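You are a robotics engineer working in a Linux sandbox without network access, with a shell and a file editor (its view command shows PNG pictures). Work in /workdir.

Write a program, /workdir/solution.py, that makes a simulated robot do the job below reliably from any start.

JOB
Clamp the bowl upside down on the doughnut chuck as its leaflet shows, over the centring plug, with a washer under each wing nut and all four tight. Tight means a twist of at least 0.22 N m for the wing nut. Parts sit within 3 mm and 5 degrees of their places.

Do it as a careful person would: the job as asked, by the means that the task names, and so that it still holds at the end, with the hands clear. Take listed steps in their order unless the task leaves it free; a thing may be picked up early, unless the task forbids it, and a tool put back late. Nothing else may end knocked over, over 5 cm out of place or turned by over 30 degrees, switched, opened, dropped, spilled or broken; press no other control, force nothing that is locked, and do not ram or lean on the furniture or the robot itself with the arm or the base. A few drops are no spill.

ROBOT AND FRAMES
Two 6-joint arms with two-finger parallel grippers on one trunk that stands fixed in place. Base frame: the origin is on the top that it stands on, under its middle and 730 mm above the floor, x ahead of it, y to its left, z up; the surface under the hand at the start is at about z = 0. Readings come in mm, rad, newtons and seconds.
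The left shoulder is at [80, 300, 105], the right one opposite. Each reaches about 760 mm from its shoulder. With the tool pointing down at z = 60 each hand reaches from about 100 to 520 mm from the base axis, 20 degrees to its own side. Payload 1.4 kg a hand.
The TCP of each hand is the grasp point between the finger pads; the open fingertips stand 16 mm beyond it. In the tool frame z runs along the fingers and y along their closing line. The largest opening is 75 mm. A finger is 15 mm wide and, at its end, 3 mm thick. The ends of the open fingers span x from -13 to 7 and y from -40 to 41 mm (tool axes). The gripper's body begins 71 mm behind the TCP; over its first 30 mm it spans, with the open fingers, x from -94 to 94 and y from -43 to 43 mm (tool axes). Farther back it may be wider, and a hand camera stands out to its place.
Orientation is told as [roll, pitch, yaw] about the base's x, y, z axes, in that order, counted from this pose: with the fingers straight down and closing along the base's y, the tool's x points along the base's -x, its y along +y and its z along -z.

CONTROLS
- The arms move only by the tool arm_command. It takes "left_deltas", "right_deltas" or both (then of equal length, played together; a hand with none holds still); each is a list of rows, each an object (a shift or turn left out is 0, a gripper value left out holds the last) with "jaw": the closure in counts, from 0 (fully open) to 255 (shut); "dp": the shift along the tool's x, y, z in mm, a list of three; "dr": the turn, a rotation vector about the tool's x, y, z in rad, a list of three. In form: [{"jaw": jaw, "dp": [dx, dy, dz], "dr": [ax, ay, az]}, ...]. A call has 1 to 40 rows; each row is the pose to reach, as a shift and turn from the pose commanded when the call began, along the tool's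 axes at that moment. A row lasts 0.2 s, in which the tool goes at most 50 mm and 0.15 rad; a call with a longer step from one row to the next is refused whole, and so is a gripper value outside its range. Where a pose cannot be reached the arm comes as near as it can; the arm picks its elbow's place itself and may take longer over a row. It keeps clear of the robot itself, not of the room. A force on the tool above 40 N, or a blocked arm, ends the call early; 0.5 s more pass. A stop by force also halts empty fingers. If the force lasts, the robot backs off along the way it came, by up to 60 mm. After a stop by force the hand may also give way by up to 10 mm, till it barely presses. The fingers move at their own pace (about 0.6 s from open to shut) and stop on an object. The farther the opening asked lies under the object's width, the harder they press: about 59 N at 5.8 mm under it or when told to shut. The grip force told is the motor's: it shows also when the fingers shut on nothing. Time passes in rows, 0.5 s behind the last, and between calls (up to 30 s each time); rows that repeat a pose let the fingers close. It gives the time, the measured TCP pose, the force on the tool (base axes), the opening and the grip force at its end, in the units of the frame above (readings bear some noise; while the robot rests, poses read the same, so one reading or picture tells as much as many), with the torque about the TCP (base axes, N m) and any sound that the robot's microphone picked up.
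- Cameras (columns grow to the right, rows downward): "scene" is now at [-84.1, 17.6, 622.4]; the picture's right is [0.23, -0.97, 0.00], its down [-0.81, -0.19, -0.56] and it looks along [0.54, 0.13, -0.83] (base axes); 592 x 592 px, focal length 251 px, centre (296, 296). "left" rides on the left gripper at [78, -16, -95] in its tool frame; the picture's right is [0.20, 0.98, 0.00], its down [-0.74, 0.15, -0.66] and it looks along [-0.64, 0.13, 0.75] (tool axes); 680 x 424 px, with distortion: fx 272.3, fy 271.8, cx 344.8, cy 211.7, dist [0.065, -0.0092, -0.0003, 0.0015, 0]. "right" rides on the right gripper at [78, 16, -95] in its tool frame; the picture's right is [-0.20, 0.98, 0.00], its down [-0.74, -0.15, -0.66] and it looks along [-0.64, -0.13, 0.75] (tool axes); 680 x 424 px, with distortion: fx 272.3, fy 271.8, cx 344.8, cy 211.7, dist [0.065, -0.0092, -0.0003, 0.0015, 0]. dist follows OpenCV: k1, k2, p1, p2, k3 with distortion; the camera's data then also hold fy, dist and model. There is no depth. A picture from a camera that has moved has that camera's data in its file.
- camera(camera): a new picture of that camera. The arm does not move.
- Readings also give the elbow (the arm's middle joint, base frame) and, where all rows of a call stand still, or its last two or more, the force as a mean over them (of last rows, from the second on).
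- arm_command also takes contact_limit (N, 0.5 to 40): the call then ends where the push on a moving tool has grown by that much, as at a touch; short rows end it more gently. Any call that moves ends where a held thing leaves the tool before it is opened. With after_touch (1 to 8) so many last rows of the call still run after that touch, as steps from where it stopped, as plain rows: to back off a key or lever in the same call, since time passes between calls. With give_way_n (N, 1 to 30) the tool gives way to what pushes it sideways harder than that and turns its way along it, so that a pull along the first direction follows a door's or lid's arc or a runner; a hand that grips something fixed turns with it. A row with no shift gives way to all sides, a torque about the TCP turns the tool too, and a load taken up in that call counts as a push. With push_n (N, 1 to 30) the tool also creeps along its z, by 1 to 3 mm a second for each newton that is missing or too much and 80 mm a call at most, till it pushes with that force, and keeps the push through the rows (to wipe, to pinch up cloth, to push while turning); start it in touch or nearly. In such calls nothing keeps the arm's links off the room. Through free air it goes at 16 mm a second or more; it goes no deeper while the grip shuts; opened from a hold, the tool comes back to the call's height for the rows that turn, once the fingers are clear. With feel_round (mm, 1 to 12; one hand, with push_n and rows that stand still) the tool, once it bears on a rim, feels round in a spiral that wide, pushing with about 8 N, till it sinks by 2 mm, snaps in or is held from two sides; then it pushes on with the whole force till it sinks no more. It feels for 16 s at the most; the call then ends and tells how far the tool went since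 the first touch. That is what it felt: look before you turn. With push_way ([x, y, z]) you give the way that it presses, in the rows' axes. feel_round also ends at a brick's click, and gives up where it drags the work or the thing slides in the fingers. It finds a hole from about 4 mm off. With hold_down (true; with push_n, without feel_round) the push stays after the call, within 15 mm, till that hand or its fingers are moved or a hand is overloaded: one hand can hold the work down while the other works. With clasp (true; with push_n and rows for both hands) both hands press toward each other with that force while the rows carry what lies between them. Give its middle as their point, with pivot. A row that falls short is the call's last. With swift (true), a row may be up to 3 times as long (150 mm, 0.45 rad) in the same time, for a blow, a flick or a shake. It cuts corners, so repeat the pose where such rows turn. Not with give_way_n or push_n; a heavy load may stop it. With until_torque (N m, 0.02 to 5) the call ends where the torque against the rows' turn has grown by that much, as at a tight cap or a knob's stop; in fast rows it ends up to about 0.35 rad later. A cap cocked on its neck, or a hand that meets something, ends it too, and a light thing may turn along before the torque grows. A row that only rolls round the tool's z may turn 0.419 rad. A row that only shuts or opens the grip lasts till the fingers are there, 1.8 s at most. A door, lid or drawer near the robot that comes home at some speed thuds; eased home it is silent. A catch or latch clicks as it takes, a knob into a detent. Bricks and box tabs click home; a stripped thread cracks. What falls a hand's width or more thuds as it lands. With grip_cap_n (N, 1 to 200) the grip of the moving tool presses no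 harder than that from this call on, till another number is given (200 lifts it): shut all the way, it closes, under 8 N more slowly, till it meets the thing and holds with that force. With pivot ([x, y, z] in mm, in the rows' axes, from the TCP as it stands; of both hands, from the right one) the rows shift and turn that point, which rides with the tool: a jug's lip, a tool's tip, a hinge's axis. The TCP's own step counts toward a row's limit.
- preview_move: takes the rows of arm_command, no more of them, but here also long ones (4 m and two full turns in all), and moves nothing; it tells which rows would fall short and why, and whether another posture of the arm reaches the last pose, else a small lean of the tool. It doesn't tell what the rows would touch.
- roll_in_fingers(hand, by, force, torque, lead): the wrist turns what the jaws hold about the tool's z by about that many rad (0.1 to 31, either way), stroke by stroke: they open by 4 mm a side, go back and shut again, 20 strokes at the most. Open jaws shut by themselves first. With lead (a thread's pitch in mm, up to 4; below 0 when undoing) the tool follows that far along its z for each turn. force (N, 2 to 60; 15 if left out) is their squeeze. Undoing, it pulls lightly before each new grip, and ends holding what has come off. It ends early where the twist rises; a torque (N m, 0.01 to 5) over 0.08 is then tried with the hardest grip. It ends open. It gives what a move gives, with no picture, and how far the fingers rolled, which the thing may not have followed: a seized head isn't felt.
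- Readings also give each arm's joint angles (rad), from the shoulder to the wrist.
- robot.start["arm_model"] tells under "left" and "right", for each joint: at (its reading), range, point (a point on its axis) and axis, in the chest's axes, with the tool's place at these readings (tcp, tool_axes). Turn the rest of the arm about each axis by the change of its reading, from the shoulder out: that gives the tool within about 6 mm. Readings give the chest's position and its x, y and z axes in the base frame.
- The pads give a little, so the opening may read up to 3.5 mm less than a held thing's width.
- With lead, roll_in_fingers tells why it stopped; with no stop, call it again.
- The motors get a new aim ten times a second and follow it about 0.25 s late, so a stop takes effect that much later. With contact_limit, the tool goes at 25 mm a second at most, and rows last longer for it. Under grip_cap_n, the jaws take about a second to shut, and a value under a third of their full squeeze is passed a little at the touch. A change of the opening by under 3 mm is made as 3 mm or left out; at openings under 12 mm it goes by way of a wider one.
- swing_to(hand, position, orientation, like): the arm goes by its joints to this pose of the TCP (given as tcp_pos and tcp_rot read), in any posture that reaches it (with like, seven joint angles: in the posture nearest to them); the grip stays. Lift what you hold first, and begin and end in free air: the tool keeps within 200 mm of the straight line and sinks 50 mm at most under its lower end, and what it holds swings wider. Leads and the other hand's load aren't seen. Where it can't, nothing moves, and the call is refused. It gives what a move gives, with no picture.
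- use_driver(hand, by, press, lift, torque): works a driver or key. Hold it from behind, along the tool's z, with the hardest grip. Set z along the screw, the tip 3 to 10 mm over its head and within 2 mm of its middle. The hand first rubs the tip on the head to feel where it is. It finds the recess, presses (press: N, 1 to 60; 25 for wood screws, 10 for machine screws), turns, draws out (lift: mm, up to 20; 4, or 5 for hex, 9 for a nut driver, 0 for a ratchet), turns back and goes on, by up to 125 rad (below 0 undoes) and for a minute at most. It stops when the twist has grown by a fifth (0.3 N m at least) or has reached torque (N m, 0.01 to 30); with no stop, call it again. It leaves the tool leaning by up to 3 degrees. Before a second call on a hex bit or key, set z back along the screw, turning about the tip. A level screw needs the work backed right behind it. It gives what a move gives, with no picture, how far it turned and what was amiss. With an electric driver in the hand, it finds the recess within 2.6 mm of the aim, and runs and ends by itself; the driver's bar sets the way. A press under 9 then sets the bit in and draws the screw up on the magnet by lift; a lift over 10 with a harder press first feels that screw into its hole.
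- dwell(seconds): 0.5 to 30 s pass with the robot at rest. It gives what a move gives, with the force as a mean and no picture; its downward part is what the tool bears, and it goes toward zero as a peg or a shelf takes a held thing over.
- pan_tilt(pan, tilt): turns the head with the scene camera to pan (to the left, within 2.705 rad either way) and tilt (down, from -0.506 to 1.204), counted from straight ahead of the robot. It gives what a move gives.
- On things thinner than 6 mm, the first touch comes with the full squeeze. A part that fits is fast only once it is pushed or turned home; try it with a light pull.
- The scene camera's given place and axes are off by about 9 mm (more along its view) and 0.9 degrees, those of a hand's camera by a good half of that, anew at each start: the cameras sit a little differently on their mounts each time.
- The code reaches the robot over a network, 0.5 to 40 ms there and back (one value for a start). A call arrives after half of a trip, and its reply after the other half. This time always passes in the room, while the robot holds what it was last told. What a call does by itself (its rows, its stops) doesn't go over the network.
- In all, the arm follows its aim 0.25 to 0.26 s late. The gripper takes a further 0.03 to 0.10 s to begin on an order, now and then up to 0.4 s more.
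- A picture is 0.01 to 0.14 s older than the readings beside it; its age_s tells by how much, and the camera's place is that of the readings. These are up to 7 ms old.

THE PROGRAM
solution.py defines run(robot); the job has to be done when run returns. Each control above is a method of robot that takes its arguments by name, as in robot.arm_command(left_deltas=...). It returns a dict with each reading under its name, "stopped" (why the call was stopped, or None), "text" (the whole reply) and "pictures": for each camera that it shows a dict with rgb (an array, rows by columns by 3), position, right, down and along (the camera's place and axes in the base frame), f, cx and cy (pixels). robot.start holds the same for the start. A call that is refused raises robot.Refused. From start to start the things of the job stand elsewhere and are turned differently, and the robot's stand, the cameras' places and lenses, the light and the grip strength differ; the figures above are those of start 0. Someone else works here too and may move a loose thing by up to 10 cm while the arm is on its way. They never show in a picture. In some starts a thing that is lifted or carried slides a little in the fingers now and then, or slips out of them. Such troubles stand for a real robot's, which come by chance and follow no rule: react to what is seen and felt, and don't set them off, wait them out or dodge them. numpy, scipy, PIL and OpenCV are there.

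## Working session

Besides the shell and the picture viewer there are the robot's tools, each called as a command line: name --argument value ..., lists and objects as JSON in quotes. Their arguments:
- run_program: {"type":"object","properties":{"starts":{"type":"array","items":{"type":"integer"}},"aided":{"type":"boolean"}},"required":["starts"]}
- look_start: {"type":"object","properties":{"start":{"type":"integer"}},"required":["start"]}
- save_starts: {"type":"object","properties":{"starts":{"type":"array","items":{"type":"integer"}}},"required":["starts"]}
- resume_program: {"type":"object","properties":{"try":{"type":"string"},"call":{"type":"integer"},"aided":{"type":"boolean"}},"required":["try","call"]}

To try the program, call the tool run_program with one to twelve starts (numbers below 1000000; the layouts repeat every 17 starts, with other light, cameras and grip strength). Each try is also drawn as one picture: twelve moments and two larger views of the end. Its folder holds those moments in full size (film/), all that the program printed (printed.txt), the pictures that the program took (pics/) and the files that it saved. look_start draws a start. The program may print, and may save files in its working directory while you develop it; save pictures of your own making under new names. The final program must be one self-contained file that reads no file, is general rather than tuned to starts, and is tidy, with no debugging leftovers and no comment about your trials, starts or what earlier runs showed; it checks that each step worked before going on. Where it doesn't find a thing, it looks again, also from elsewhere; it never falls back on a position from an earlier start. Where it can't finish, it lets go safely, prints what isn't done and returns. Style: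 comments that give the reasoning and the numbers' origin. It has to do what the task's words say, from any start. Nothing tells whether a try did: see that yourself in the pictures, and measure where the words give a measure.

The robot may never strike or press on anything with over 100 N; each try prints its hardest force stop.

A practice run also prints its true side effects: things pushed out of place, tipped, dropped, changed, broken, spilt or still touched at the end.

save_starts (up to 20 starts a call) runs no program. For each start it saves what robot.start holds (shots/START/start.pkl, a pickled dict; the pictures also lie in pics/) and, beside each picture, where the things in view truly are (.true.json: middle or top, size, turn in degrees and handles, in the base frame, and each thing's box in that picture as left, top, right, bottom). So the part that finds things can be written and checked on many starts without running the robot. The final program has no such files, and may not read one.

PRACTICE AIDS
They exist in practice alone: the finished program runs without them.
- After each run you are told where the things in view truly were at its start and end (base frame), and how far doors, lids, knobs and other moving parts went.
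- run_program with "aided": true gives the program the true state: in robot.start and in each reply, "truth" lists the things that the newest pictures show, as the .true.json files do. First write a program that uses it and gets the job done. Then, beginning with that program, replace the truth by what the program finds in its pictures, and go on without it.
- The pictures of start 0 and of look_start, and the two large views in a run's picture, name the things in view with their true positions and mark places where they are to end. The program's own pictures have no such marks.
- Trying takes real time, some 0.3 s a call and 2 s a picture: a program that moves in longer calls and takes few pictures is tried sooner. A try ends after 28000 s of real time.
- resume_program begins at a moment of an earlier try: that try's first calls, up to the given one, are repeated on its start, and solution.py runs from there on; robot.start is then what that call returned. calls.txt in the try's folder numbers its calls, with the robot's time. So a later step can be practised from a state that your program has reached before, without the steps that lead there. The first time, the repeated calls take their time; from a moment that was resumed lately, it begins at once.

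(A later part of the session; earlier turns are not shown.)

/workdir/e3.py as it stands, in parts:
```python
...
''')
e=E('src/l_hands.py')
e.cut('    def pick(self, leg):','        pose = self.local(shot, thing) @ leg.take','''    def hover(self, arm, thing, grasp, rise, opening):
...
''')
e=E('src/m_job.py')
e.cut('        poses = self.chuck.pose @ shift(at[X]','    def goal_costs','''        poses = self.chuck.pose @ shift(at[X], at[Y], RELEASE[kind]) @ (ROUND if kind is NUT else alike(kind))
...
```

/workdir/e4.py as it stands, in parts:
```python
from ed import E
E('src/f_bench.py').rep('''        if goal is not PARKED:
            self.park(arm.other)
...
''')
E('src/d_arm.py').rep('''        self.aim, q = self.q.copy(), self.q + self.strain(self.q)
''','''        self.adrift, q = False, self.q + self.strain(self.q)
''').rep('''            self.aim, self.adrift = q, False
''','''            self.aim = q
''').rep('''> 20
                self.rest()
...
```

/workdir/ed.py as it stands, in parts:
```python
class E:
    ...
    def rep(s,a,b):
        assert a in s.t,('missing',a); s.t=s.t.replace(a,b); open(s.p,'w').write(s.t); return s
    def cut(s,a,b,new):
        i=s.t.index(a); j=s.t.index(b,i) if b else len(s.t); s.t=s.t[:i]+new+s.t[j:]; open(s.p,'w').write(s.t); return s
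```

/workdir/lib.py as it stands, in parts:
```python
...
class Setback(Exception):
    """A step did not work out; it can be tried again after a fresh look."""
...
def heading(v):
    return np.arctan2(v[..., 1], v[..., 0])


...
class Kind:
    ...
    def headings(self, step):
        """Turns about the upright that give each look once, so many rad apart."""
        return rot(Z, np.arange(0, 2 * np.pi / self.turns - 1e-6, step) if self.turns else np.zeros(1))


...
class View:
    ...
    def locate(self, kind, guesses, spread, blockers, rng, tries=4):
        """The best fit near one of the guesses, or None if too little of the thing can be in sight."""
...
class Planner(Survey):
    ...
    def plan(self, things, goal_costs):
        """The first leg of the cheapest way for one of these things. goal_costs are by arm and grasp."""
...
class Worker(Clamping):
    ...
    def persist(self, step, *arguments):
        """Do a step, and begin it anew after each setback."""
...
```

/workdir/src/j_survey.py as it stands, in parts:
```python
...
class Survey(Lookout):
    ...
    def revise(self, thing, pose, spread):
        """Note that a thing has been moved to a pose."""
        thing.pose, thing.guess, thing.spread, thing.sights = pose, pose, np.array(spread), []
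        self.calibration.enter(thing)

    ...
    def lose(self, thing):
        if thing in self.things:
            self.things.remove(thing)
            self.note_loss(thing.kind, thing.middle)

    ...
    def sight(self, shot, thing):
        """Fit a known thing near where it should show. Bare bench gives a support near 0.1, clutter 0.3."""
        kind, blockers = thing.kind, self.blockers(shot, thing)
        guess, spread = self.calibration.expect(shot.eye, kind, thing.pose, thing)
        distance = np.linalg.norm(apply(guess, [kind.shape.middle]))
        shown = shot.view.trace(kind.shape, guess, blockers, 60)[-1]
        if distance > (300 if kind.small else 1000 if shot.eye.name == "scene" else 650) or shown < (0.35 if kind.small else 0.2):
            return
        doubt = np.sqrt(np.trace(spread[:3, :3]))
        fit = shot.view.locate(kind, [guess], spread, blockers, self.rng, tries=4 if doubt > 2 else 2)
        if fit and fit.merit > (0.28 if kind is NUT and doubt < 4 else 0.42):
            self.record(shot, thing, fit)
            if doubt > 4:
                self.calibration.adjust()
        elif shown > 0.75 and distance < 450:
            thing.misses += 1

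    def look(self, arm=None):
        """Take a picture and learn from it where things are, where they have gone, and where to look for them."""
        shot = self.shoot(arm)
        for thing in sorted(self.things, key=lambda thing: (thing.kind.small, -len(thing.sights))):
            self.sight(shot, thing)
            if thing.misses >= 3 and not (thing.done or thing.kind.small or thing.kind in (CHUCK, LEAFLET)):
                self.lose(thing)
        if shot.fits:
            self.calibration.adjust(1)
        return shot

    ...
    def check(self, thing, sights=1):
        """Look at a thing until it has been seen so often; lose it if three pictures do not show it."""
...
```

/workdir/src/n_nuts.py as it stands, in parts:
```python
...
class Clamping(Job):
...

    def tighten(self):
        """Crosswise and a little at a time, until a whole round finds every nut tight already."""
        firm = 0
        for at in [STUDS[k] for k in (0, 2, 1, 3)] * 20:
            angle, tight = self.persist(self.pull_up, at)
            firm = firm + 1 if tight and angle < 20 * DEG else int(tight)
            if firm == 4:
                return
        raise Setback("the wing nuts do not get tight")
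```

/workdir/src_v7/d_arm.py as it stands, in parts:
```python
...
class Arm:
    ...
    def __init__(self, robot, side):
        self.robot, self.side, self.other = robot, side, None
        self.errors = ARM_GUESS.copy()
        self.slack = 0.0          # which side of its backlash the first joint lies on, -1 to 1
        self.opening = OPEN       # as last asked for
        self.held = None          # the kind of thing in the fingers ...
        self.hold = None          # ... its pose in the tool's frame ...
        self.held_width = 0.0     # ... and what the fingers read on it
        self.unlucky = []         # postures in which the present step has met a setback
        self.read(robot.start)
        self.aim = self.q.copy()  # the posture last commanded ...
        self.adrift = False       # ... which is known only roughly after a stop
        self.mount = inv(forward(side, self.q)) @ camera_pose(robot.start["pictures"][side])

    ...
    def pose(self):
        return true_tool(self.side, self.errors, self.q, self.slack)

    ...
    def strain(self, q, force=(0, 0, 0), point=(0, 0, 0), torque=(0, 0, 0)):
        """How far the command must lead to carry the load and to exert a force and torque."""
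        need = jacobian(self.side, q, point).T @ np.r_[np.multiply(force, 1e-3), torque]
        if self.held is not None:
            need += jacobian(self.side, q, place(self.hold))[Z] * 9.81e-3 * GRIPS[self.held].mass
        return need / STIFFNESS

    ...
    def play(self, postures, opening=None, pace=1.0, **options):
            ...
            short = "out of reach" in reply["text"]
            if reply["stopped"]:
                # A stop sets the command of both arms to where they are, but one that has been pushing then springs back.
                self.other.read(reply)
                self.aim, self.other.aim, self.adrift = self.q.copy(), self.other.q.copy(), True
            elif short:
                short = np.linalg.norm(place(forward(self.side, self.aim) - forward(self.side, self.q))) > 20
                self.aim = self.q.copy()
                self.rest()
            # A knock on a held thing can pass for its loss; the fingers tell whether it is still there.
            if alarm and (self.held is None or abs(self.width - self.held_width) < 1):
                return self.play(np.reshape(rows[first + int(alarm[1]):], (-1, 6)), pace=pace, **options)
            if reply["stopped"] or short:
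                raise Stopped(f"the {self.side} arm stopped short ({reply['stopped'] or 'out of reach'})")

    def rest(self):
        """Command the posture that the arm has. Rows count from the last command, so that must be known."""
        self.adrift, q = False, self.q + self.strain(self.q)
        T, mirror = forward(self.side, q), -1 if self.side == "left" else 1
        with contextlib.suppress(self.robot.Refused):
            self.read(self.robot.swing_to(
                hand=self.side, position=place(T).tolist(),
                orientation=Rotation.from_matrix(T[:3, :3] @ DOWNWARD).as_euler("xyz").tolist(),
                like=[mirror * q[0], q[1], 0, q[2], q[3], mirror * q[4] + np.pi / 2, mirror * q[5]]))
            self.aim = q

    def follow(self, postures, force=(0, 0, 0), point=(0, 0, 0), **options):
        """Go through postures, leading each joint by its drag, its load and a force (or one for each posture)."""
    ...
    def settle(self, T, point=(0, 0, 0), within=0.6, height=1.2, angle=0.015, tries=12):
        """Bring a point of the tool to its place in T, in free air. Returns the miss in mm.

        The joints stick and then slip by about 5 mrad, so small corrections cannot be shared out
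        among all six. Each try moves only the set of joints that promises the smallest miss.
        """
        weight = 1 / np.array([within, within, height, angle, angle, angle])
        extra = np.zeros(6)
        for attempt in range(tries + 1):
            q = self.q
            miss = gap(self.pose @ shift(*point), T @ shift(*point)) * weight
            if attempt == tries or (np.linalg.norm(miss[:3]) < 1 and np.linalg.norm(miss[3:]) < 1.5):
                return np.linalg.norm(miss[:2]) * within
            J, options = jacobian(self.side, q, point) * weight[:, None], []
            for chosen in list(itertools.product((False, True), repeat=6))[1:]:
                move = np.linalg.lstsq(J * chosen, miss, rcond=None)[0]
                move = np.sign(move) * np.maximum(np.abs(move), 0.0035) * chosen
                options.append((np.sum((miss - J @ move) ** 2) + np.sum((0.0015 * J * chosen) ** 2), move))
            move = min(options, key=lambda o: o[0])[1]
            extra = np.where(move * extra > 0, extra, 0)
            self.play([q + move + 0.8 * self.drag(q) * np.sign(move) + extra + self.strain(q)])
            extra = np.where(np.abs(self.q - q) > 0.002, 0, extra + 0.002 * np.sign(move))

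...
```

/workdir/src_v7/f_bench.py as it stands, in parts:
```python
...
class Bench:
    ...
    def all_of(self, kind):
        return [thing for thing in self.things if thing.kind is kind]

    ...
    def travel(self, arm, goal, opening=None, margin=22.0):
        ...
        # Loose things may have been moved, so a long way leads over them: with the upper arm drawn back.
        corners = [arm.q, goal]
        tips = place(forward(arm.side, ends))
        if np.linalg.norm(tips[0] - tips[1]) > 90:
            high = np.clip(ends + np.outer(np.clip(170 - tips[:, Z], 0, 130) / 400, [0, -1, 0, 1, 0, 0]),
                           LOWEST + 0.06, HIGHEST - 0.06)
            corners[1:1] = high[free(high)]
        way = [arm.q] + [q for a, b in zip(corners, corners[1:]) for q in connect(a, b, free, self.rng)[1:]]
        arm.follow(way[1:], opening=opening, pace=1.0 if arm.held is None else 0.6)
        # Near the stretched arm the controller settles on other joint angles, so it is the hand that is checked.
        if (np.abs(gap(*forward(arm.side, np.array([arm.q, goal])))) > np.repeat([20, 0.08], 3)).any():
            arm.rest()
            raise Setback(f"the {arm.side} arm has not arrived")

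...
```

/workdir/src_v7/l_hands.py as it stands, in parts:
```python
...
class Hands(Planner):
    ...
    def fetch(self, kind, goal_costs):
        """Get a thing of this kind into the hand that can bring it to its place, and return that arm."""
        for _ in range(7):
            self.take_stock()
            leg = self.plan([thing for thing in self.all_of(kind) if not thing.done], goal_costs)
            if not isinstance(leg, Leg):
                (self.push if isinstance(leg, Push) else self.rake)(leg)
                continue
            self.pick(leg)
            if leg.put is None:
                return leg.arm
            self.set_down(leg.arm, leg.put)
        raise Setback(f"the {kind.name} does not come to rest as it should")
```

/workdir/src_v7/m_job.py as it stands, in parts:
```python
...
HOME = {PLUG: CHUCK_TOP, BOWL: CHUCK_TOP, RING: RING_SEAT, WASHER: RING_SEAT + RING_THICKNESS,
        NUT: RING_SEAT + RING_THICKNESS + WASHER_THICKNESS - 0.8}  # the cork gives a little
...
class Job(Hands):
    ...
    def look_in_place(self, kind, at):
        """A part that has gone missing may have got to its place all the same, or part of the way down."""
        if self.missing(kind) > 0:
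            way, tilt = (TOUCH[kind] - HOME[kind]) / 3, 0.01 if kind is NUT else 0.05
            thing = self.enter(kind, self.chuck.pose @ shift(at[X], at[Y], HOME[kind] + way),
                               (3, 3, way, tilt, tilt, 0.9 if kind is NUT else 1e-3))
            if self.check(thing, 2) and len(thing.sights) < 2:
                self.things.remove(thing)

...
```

```bash
cd /workdir; for r in runs/06[0-9]* runs/07*; do grep -a "  >.*out of reach" $r/log.txt 2>/dev/null | sed 's/approached as far as the arm can//' | while read n rest; do nx=$(grep -aE "^ *$((n+1))[ :.]" $r/calls.txt | cut -c1-40); echo "$r $n $(echo $rest | cut -c1-130) => $nx"; done; done | head -40; sed -n 470,475p runs/073_start73/calls.txt | cut -c1-200
```

```text
runs/060_start36 563 > ["left hand out of reach, : row 11 (row 11: the arm would meet the robot's body; short by 7.0 mm and 0.017 rad)"] [0.201, -0.433 => 564 1210.2 s swing_to
runs/060_start42 404 > ["left hand out of reach, : row 1 (row 1: the arm would meet the robot's body; short by 7.0 mm and 0.017 rad)"] [-0.159, -0.475, => 405 878.8 s swing_to
runs/060_start42 522 > ["left hand out of reach, : row 16 (row 16: the arm would meet the robot's body; short by 17.0 mm and 0.087 rad)"] [-0.248, -0.2 => 523 1151.1 s swing_to
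runs/060_start42 526 > ["left hand out of reach, : row 21 (row 21: the arm would meet the robot's body; short by 3.0 mm and 0.017 rad)"] [-0.073, -0.20 => 527 1179.7 s swing_to
runs/060_start42 531 > ["left hand out of reach, : row 5 (row 5: the arm would meet the robot's body; short by 8.0 mm and 0.087 rad)"] [0.602, -0.618,  => 532 1186.0 s swing_to
runs/060_start42 535 > ["left hand out of reach, : row 5 (row 5: the arm would meet the robot's body; short by 3.0 mm and 0.017 rad)"] [-0.009, -0.295, => 536 1212.1 s swing_to
runs/061_start39 259 > ["right hand out of reach, : row 4 (row 4: the arm would meet the robot's body; short by 9.0 mm and 0.035 rad)"] [0.005, -0.602, => 260 554.9 s swing_to
runs/061_start39 341 > ["left hand out of reach, : row 1 (row 1: the arm would meet the robot's body; short by 14.0 mm and 0.017 rad)"] [1.41, 0.511, 0 => 342 761.5 s swing_to
runs/061_start39 626 > ['left hand out of reach, : row 6 (row 6: the arm would meet the other arm; short by 10.0 mm and 0.0 rad)'] [1.33, 0.74, 0.0, 1. => 627 1390.4 s swing_to
runs/061_start39 632 > ['left hand out of reach, : row 4 (row 4: the arm would meet the other arm; short by 7.0 mm and 0.0 rad)'] [1.297, 0.651, 0.0, 1 => 633 1397.3 s swing_to
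runs/061_start39 638 > ['left hand out of reach, : row 3 (row 3: the arm would meet the other arm; short by 4.0 mm and 0.0 rad)'] [1.283, 0.649, 0.0, 1 => 639 1403.9 s swing_to
runs/061_start39 644 > ['left hand out of reach, : row 6 (row 6: the arm would meet the other arm; short by 8.0 mm and 0.0 rad)'] [1.332, 0.74, 0.0, 1. => 645 1411.7 s swing_to
runs/061_start39 646 > ['left hand out of reach, : row 1 (row 1: the arm would meet the other arm; short by 11.0 mm and 0.017 rad)'] [1.332, 0.74, 0.0, => 647 1413.2 s swing_to
runs/061_start39 648 > ['left hand out of reach, : row 1 (row 1: the arm would meet the other arm; short by 11.0 mm and 0.017 rad)'] [1.332, 0.74, 0.0, => 649 1414.6 s swing_to
runs/061_start39 650 > ['left hand out of reach, : row 1 (row 1: the arm would meet the other arm; short by 12.0 mm and 0.017 rad)'] [1.333, 0.74, 0.0, => 651 1416.0 s swing_to
runs/063_start34 300 > ["left hand out of reach, : row 1 (row 1: the arm can't take that pose from this posture; short by 0.0 mm and 0.07 rad)"] [0.347 => 301 657.7 s swing_to
runs/068_start49 1069 > ['right hand out of reach, : row 1 (row 1: joint 4 at its end (1 is at the shoulder); short by 8.0 mm and 0.017 rad)'] [0.012, - => 1070 2361.5 s swing_to
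runs/068_start49 1268 > ['right hand out of reach, : row 2 (row 2: joint 4 at its end (1 is at the shoulder); short by 7.0 mm and 0.0 rad)'] [0.394, 0.7 => 1269 2685.8 s swing_to
runs/069_start41 139 > ["left hand out of reach, : row 1 (row 1: the arm can't take that pose from this posture; short by 0.0 mm and 0.052 rad)"] [0.87 => 140 334.2 s swing_to
runs/070_start44 551 > ["right hand out of reach, : row 2 (row 2: the arm would meet the robot's body; short by 3.0 mm and 0.0 rad)"] [0.019, -0.6, 0.0 => 552 1262.7 s swing_to
runs/071_start56 275 > ["right hand out of reach, : row 4 (row 4: the arm would meet the robot's body; short by 5.0 mm and 0.017 rad)"] [-0.049, -0.585 => 276 634.6 s swing_to
runs/073_start73 325 > ["right hand out of reach, : row 4 (row 4: the arm would meet the robot's body; short by 4.0 mm and 0.017 rad)"] [0.014, -0.602, => 326 705.6 s swing_to
runs/073_start73 472 > ["left hand out of reach, : row 4 (row 4: the arm would meet the robot's body; short by 6.0 mm and 0.0 rad)"] [0.904, 0.127, 0.0 => 473 1055.9 s arm_command
runs/073_start73 1410 > ['left hand out of reach, : row 1 (row 1: the arm would meet the other arm; short by 4.0 mm and 0.017 rad)'] [1.349, 0.613, 0.0, => 1411 2462.0 s swing_to
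470 1046.9 s arm_command
471 1049.4 s arm_command
472 1050.8 s arm_command
473 1055.9 s arm_command
474 1055.9 s camera
475 1058.4 s arm_command
```

```bash
cd /workdir; cat > /tmp/e.py <<'EOF'
from ed import E
e=E('src/d_arm.py')
e.rep('''        self.adrift = False       # ... which is known only roughly after a stop''','''        self.adrift = False       # ... which is known only roughly after a stop or a shortfall''')
e.rep('''                self.aim = self.q.copy()
                self.rest()
''','''                self.rest()
''')
e.rep('''        self.adrift, q = False, self.q + self.strain(self.q)''','''        self.adrift, q = True, self.q + self.strain(self.q)''')
e.rep('''            self.aim = q

    def follow''','''            self.aim, self.adrift = q, False

    def follow''')
e.rep('''            if attempt == tries or (np.linalg.norm(miss[:3]) < 1 and np.linalg.norm(miss[3:]) < 1.5):
                return np.linalg.norm(miss[:2]) * within
''','''            if attempt == tries or (np.linalg.norm(miss[:3]) < 1 and np.linalg.norm(miss[3:]) < 1.5):
                # A miss that stays that large points to a command that is not what it is thought to be.
                self.adrift |= np.linalg.norm(miss[:3] / weight[:3]) > 3
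                return
''')
e.rep('''in free air. Returns the miss in mm.''','''in free air.''')
e=E('src/f_bench.py')
e.rep('''        arm.follow(way[1:], opening=opening, pace=1.0 if arm.held is None else 0.6)
''','''        arm.follow(way[1:], opening=opening, pace=1.0 if arm.held is None else 0.6)
        if arm.adrift:  # the controller refuses that near the robot's body
            arm.rest()
''')
e=E('src/j_survey.py')
e.rep('''        if fit and fit.merit > (0.28 if kind is NUT''','''        if kind is NUT and thing.done and shown > 0.7:
            fit = self.sight_wings(shot, thing, fit, guess, spread, blockers)
        if fit and fit.merit > (0.28 if kind is NUT''')
e.rep('''    def look(self, arm=None):''','''    def sight_wings(self, shot, nut, fit, guess, spread, blockers):
        """A nut's boss alone passes for a sighting, but its true heading beats a false one by about 0.14. Returns the best fit."""
        spread = spread + block_diag(np.zeros((3, 3)), 0.15 ** 2 * np.outer(guess[:3, Z], guess[:3, Z]))
        other = shot.view.locate(NUT, guess @ NUT.headings(22.5 * DEG)[1:], spread, blockers, self.rng, tries=3)
        if other is None or other.merit < max(0.35, fit.merit + 0.07 if fit else 0):
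            return fit
        self.revise(nut, nut.pose @ rot(Z, heading((inv(guess) @ other.pose)[:3, X])), (0.5, 0.5, 0.8, 0.01, 0.01, 0.15))
        return other

    def look(self, arm=None):''')
e=E('src/m_job.py')
e.rep('''            if self.check(thing, 2) and len(thing.sights) < 2:''','''            # Lower than its place it can only be something else: the chuck's disc is much like the ring.
            if self.check(thing, 2) and (len(thing.sights) < 2 or thing.pose[Z, 3] < HOME[kind] - 10):''')
e=E('src/l_hands.py')
e.rep('''            leg = self.plan([thing for thing in self.all_of(kind) if not thing.done], goal_costs)
''','''            things = [thing for thing in self.all_of(kind) if not thing.done]
            try:
                leg = self.plan(things, goal_costs)
            except Setback:
                # They may have been mistaken, or moved since, so they are searched for anew.
                for thing in things:
                    self.lose(thing)
                raise
''')
e=E('src/n_nuts.py')
e.cut('''    def tighten(self):''','''        raise Setback("the wing nuts do not get tight")''','''    def tighten(self):
        """Crosswise and a little at a time. A nut that goes on eases its neighbours, so those are then tried again."""
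        due, firm = [], []
        for _ in range(80):
            due = due or [STUDS[k] for k in (0, 2, 1, 3) if STUDS[k] not in firm]
            if not due:
                return
            at = due.pop(0)
            angle, tight = self.persist(self.pull_up, at)
            if angle > 20 * DEG or not tight:
                firm = []
            (firm if tight else due).append(at)
''')
EOF
cat ed.py; PYTHONPATH=. python3 /tmp/e.py; tail -20 src/n_nuts.py; grep -n "settle(" src/*.py | grep -v "^src/d_arm" | grep -c "= arm.settle\|if arm.settle"
```

```text
class E:
    def __init__(s,p): s.p='/workdir/'+p; s.t=open(s.p).read()
    def rep(s,a,b):
        assert a in s.t,('missing',a); s.t=s.t.replace(a,b); open(s.p,'w').write(s.t); return s
    def cut(s,a,b,new):
        i=s.t.index(a); j=s.t.index(b,i) if b else len(s.t); s.t=s.t[:i]+new+s.t[j:]; open(s.p,'w').write(s.t); return s
            raise Setback("the wing nut is not on its stud")
        for opening in OPENINGS:
            if self.ways_to_turn(nut, self.on_stud(at, nut.pose), opening)[2].max() > -np.inf:
                return self.wind(nut, at, opening)
        # At the edge of the arms' reach there are headings at which no hand can hold it.
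        return self.shove(nut, at)

    def tighten(self):
        """Crosswise and a little at a time. A nut that goes on eases its neighbours, so those are then tried again."""
        due, firm = [], []
        for _ in range(80):
            due = due or [STUDS[k] for k in (0, 2, 1, 3) if STUDS[k] not in firm]
            if not due:
                return
            at = due.pop(0)
            angle, tight = self.persist(self.pull_up, at)
            if angle > 20 * DEG or not tight:
                firm = []
            (firm if tight else due).append(at)
        raise Setback("the wing nuts do not get tight")
0
```

```bash
cd /workdir; ls; wc -l src/*.py; cat harness.py; cat dev_full.py
```

```text
__pycache__
arr.py
build.py
cal.py
cal3.pkl
calall.py
data
dev.py
dev_far.py
dev_full.py
dev_lim.py
dev_nuts.py
dm.py
e1.py
e2.py
e3.py
e4.py
ed.py
exp.py
exp_drag.py
exp_flick.py
exp_flick_closed.py
exp_nut.py
exp_rub.py
exp_spin.py
ext.py
fitk.py
geo.py
harness.py
kin.py
layouts.py
lib.py
lib_v0.py
lib_v1.py
mont.py
padsearch.py
pics
pk.py
runs
sfit.py
sfm.py
shapefit.py
shots
slips.py
sm.py
solution.py
solution_fallback1.py
src
src_v0
src_v1
src_v2
src_v3
src_v4
src_v5
src_v6
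src_v7
start0
sv.py
t1.py
t10.py
t11.py
t12.py
t13.py
t14.py
t15.py
t16.py
t17.py
t18.py
t19.py
t2.py
t20.py
t21.py
t22.out
t22.py
t23.py
t24.py
t25.py
t26.py
t27.py
t28.py
t29.py
t3.py
t30.py
t31.py
t32.py
t33.py
t34.py
t35.py
t36.py
t4.py
t40.py
t41.py
t42.py
t43.py
t44.py
t45.py
t46.py
t47.py
t48.py
t49.py
t5.py
t50.py
t51.py
t52.py
t53.py
t54.py
t55.py
t56.py
t57.py
t58.py
t59.py
t6.py
t60.py
t61.py
t62.py
t63.py
t64.py
t65.py
t66.py
t67.py
t68.py
t69.py
t7.py
t70.py
t71.py
t72.py
t73.py
t74.py
t75.py
t8.py
t9.py
truthlib.py
view
vis.py
why.py
why2.py
   195 src/a_base.py
   115 src/b_shapes.py
   133 src/c_space.py
   206 src/d_arm.py
   131 src/e_parts.py
   145 src/f_bench.py
   175 src/g_sight.py
   122 src/h_calib.py
   130 src/i_look.py
   269 src/j_survey.py
   206 src/k_plan.py
   193 src/l_hands.py
   138 src/m_job.py
   339 src/n_nuts.py
    57 src/o_run.py
  2554 total
"""Development wrapper: counts calls, checkpoints state, draws fits, compares with the truth."""
import types,sys,os,time,pickle,io,traceback; sys.path.insert(0,'/workdir')
import lib; from vis import *
cv2.setNumThreads(1)
NAMED={k:v for k,v in vars(lib).items() if isinstance(v,Kind)}
class Rec:
    def __init__(s,robot,n=0): s._r=robot;s.start=robot.start;s.n=n;s.last=robot.start;s.Refused=robot.Refused;s.truth=[];s.pic=None;s.t=0
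    def __getattr__(s,name):
        if name.startswith('_'): raise AttributeError
        def f(**k):
            if s.n>LIMIT: raise SystemError('too many calls')
            r=getattr(s._r,name)(**k);s.n+=1;s.t=r.get('time_s',s.t)
            if 'left_tcp_pos' in r: s.last=r
            if name=='camera': s.pic=r['pictures'][k['camera']];s.truth=r.get('truth',[])
            x=[l for l in r['text'].split('\n') if l and not l.startswith(('left_','right_','chest','head','time_s','stops so')) and 'joints allow' not in l]
            if name!='camera' and x: log('  >',x,r.get('left_joint angles'),r.get('right_joint angles'))
            return r
        return f
RB=None; QUIET=False; LIMIT=1500
def log(*a):
    with open('log.txt','a') as f: print(RB.n if RB else '',*a,file=f)
def say(*a): log(*a); print(RB.n,*a)
class Pk(pickle.Pickler):
    def persistent_id(s,o):
        if isinstance(o,Rec): return 'robot'
        if isinstance(o,Kind): return next(k for k,v in NAMED.items() if v is o)
        if o is FLAT: return 'FLAT'
def save(job,path):
    with open(path,'wb') as f: Pk(f).dump(job)
def restore(path,robot=None):
    class U(pickle.Unpickler):
        def persistent_load(s,i): return robot if i=='robot' else getattr(lib,i)
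    j=U(open(path,'rb')).load()
    for a in getattr(j,'arms',{}).values(): a.__dict__.setdefault('adrift',False)
    return j
def centre(t): return apply(t.pose,[[0,0,next((h for k,h in KINDS.values() if k is t.kind),0)]])[0]
def versus(t,truth):
    c=[u for u in truth if KINDS.get(u['name'],(0,))[0] is t.kind]
    if not c: return None
    u=min(c,key=lambda u:np.linalg.norm(centre(t)-u['centre'])); return centre(t)-u['centre'],u
def wrapm(cls,name,before=None,after=None):
    f=getattr(cls,name)
    def g(s,*a,**k):
        if before: before(s,*a,**k)
        r=f(s,*a,**k)
        if after: after(s,r,*a,**k)
        return r
    setattr(cls,name,g)
def hook(robot,n=0):
    global RB; RB=Rec(robot,n); os.makedirs('st',exist_ok=True)
    def shot_before(s,arm=None): s._state=None
    def looked(s,shot,arm=None):
        im=bgr(RB.pic,2)
        for t in s.things:
            if t in shot.fits: draw(im,shot.view,t.kind,shot.fits[t].pose,s.blockers(shot,t),sc=2,n=300)
            elif t.misses: draw(im,shot.view,t.kind,inv(s.camera(shot))@t.pose,s.blockers(shot,t),(0,0,255),sc=2,n=100)
        cv2.imwrite(f'st/{RB.n:04d}.jpg',im[::-1,::-1] if arm else im,[1,80])
        log('look',shot.eye.name,*[f'{t.kind.name[:5]} {f.merit:.2f}' for t,f in shot.fits.items()],'| miss',*[t.kind.name[:5] for t in s.things if t.misses])
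    wrapm(Survey,'look',after=looked)
    def preshoot(s,arm=None): pickle.dump(None,io.BytesIO()); save(s,'st/tmp.pkl')
    def shotdone(s,shot,arm=None): os.rename('st/tmp.pkl',f'st/{RB.n:04d}.pkl'); pickle.dump((pack(RB.pic),RB.truth),open(f'st/{RB.n:04d}.pic','wb'))
    wrapm(Lookout,'shoot',preshoot,shotdone)
    wrapm(Survey,'adopt',after=lambda s,t,shot,kind,fit:log('adopt',kind.name,f'{fit.merit:.2f}',centre(t)))
    wrapm(Survey,'lose',before=lambda s,t:say('lose',t.kind.name,centre(t)))
    wrapm(Survey,'find',before=lambda s,k:log('find',k.name))
    wrapm(Survey,'search_further',before=lambda s,k:log('search',k.name))
    wrapm(Survey,'look_closely',before=lambda s,k,p,*a:log('close look',k.name,place(p)))
    def P(T): return f'{place(T)} lean {180-tilt_of(T)/DEG:.0f}'
    def planned(s,leg,things,g): say('plan rake',leg.kind.name,leg.move) if isinstance(leg,Rake) else say('plan push',leg.arm.side,leg.thing.kind.name,P(leg.thing.pose@leg.start),P(leg.thing.pose@leg.end),leg.move) if isinstance(leg,Push) else log('plan',leg.arm.side,leg.thing.kind.name,P(leg.thing.pose@leg.take@leg.grasp),'w',leg.width,'->',None if leg.put is None else (P(leg.put@leg.grasp),f'tilt {tilt_of(leg.put)/DEG:.0f}'))
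    wrapm(Planner,'plan',after=planned)
    wrapm(Hands,'push',after=lambda s,r,leg:say('pushed',[centre(t)-centre(leg.thing) for t in s.all_of(leg.thing.kind)[-1:]]))
    wrapm(Hands,'rake',before=lambda s,leg:setattr(s,'_c',centre(s.all_of(leg.kind)[0])),after=lambda s,r,leg:(say('raked',s._c,[centre(t)-s._c for t in s.all_of(leg.kind)]),mark(s,'raked')))
    wrapm(Arm,'shut',after=lambda a,r,f:log('shut',r,a.squeeze,P(a.pose)))
    wrapm(Arm,'settle',before=lambda a,*x,**k:setattr(a,'_n',RB.n),after=lambda a,r,*x,**k:log(f'settle {r:.2f} in {RB.n-a._n}'))
    def inhand(s,shot,arm):
        d=gap(arm._h,arm.hold); u=types.SimpleNamespace(kind=arm.held,pose=arm.pose@arm.hold); v=versus(u,RB.truth)
        log('in hand',d[:3],d[3:]/DEG,'vs truth',v and v[0]); path=f'st/{RB.n:04d}.jpg'; im=np.ascontiguousarray(cv2.imread(path)[::-1,::-1])
        draw(im,shot.view,arm.held,inv(shot.eye.on_tool(arm.errors))@arm.hold,shot.robot[:1],(255,255,0),2,300); cv2.imwrite(path,im[::-1,::-1],[1,80])
    wrapm(Hands,'look_in_hand',before=lambda s,a:setattr(a,'_h',a.hold.copy()),after=inhand)
    wrapm(Job,'lower',after=lambda s,r,a,t,h:log(f'lower to {h} stays {s.height(a,t)-h:.1f}',a.exerted(place(a.hold))))
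    wrapm(Job,'rub',after=lambda s,r,a,t,w:log('rub',w,place(inv(t)@a.pose@a.hold)-TOUCH[a.held]*UP))
    def seated(s,r,kind,at=0):
        t=s.things[-1]; v=versus(t,RB.truth); say('seated',kind.name,place(inv(s.chuck.pose)@t.pose),f'tilt {tilt_of(t.pose)/DEG:.1f}',v and (v[0],v[1]['tilt']))
    wrapm(Job,'seat',after=seated)
    def driven(s,r,at):
        n=s.nut_on(at); v=n and versus(n,RB.truth); (log if QUIET else say)('drive',STUDS.index(at),f"{r[0]/DEG:.0f}",r[1],n and f'z {n.pose[2,3]:.1f} yaw {heading(n.pose[:3,0])/DEG:.0f} seen {len(n.sights)}',v and (v[1]['centre'][2],v[1]['yaw']))
    wrapm(Clamping,"pull_up",after=driven)
    def spun(s,r,n,at,halves):
        v=versus(n,RB.truth); a=next(a for a in s.arms.values() if not parked(a)); (log if QUIET else say)('spin',STUDS.index(at),halves,r,a.side,f'lean {180-tilt_of(a.pose)/DEG:.0f} z {n._z:.1f} -> {n.guess[2,3]:.1f} {n.pose[2,3]:.1f} yaw {heading(n.guess[:3,0])/DEG:.0f} {heading(n.pose[:3,0])/DEG:.0f} seen {len(n.sights)}',v and (v[1]['centre'][2],v[1]['yaw']))
    wrapm(Clamping,'spin',before=lambda s,n,*a:setattr(n,'_z',n.pose[2,3]),after=spun)
    def shoved(s,r,n,at): v=versus(n,RB.truth); say('shove',STUDS.index(at),f'{r[0]/DEG:.0f}',r[1],f'yaw {n._h:.0f} -> {heading(n.pose[:3,0])/DEG:.0f} seen {len(n.sights)}',v and (v[1]['centre'][2],v[1]['yaw']))
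    wrapm(Clamping,'shove',before=lambda s,n,at:(setattr(n,'_h',heading(n.pose[:3,0])/DEG),mark(s,'shove')),after=shoved)
    def followed(a,r,*x,**k):
        if sys._getframe(2).f_code.co_name in('shove','rake'): log('  push',np.round(k.get('force',0),1),'read',a.force,'exerted',a.exerted((0,0,TIP)).round(1),'tip',apply(a.pose,[(0,0,TIP)])[0].round(1),P(a.pose))
    wrapm(Arm,'follow',after=followed)
    wrapm(Clamping,'turn',after=lambda s,r,a,p,angle,**k:log(f'  turn {angle/DEG:.0f} twist {a.twist:.2f} {-a.exerted(place(a.hold))[3]:.2f} z {place(a.pose@a.hold)[2]:.1f}',P(a.pose)))
    wrapm(Clamping,'stroke',after=lambda s,r,a,p,angle:log(f'stroke {a.side} {angle/DEG:.0f} -> {r[1]/DEG:.0f} z {r[0][2,3]:.1f} twist {a.twist:.2f} {-a.exerted(place(a.hold))[3]:.2f} w {a.width}'))
    wrapm(Clamping,'reach_nut',after=lambda s,r,*a:log('reach',r[0].side,'turn',r[2],'lean',LEANS[r[3]]))
    return RB
class Replay:
    """Stands in for the robot at a stored shot."""
    def __init__(s,run,n): s.pic,s.truth=pickle.load(open(f'/workdir/runs/{run}/st/{n:04d}.pic','rb')); s.pic=unpack(s.pic)
    def camera(s,camera): return {'pictures':{camera:s.pic}}
def at_shot(run,n):
    r=Replay(run,n); j=restore(f'/workdir/runs/{run}/st/{n:04d}.pkl',r); out=[a for a in j.arms.values() if not parked(a)]
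    return j,(out[0] if out and r.pic['rgb'].shape[0]!=592 else None),r
def mark(j,tag=''): save(j,f'st/mark{RB.n}.pkl'); say('MARK',tag,f'robot {RB.t:.0f}s')
def go(j,first=0,last=99):
    """Runs the job's steps with a mark after each."""
    for k,(name,*step) in list(enumerate(j.steps()))[first:last]:
        t=time.process_time()
        try: j.persist(*step)
        except Exception: say('FAILED',k,name,traceback.format_exc()[-500:]); save(j,'st/fail.pkl'); return False
        save(j,f'st/mark{RB.n}.pkl'); log('MARK next',k+1,'after',name,f'robot {RB.t:.0f}s cpu {time.process_time()-t:.0f}s')
    say(f'FINISHED robot {RB.t:.0f}s cpu {time.process_time():.0f}s'); return True
def resume(robot,run,n):
    rb=hook(robot,n); j=restore(f'/workdir/runs/{run}/st/mark{n}.pkl',rb); l,r=j.arms.values(); l.other,r.other=r,l; return j
_init=Setback.__init__
NSET=[0,99]
def _si(s,*a):
    _init(s,*a); RB and say('SETBACK',str(a[0])[:90]); NSET[0]+=1
    if NSET[0]>NSET[1]: raise SystemError('too many setbacks')
Setback.__init__=_si
PLAYS=[]
def _pb(a,postures,*x,**k): a._b=(a.q.copy(),a.aim.copy())
def _pa(a,r,postures,*x,**k):
    if RB: pickle.dump((RB.n,a.side,*a._b,np.array(postures)[-2:],a.aim.copy(),a.q.copy(),a.strain(a.q),sys._getframe(2).f_code.co_name),open('plays.pkl','ab'))
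wrapm(Arm,'play',_pb,_pa)
def plays(run):
    f=open(f'/workdir/runs/{run}/plays.pkl','rb'); out=[]
    while f.peek(1): out.append(pickle.load(f))
    return out
import sys; sys.path.insert(0,'/workdir')
from harness import *
import harness; harness.QUIET=True; harness.LIMIT=2200; harness.NSET[1]=16
def run(robot): go(Worker(hook(robot)))
```

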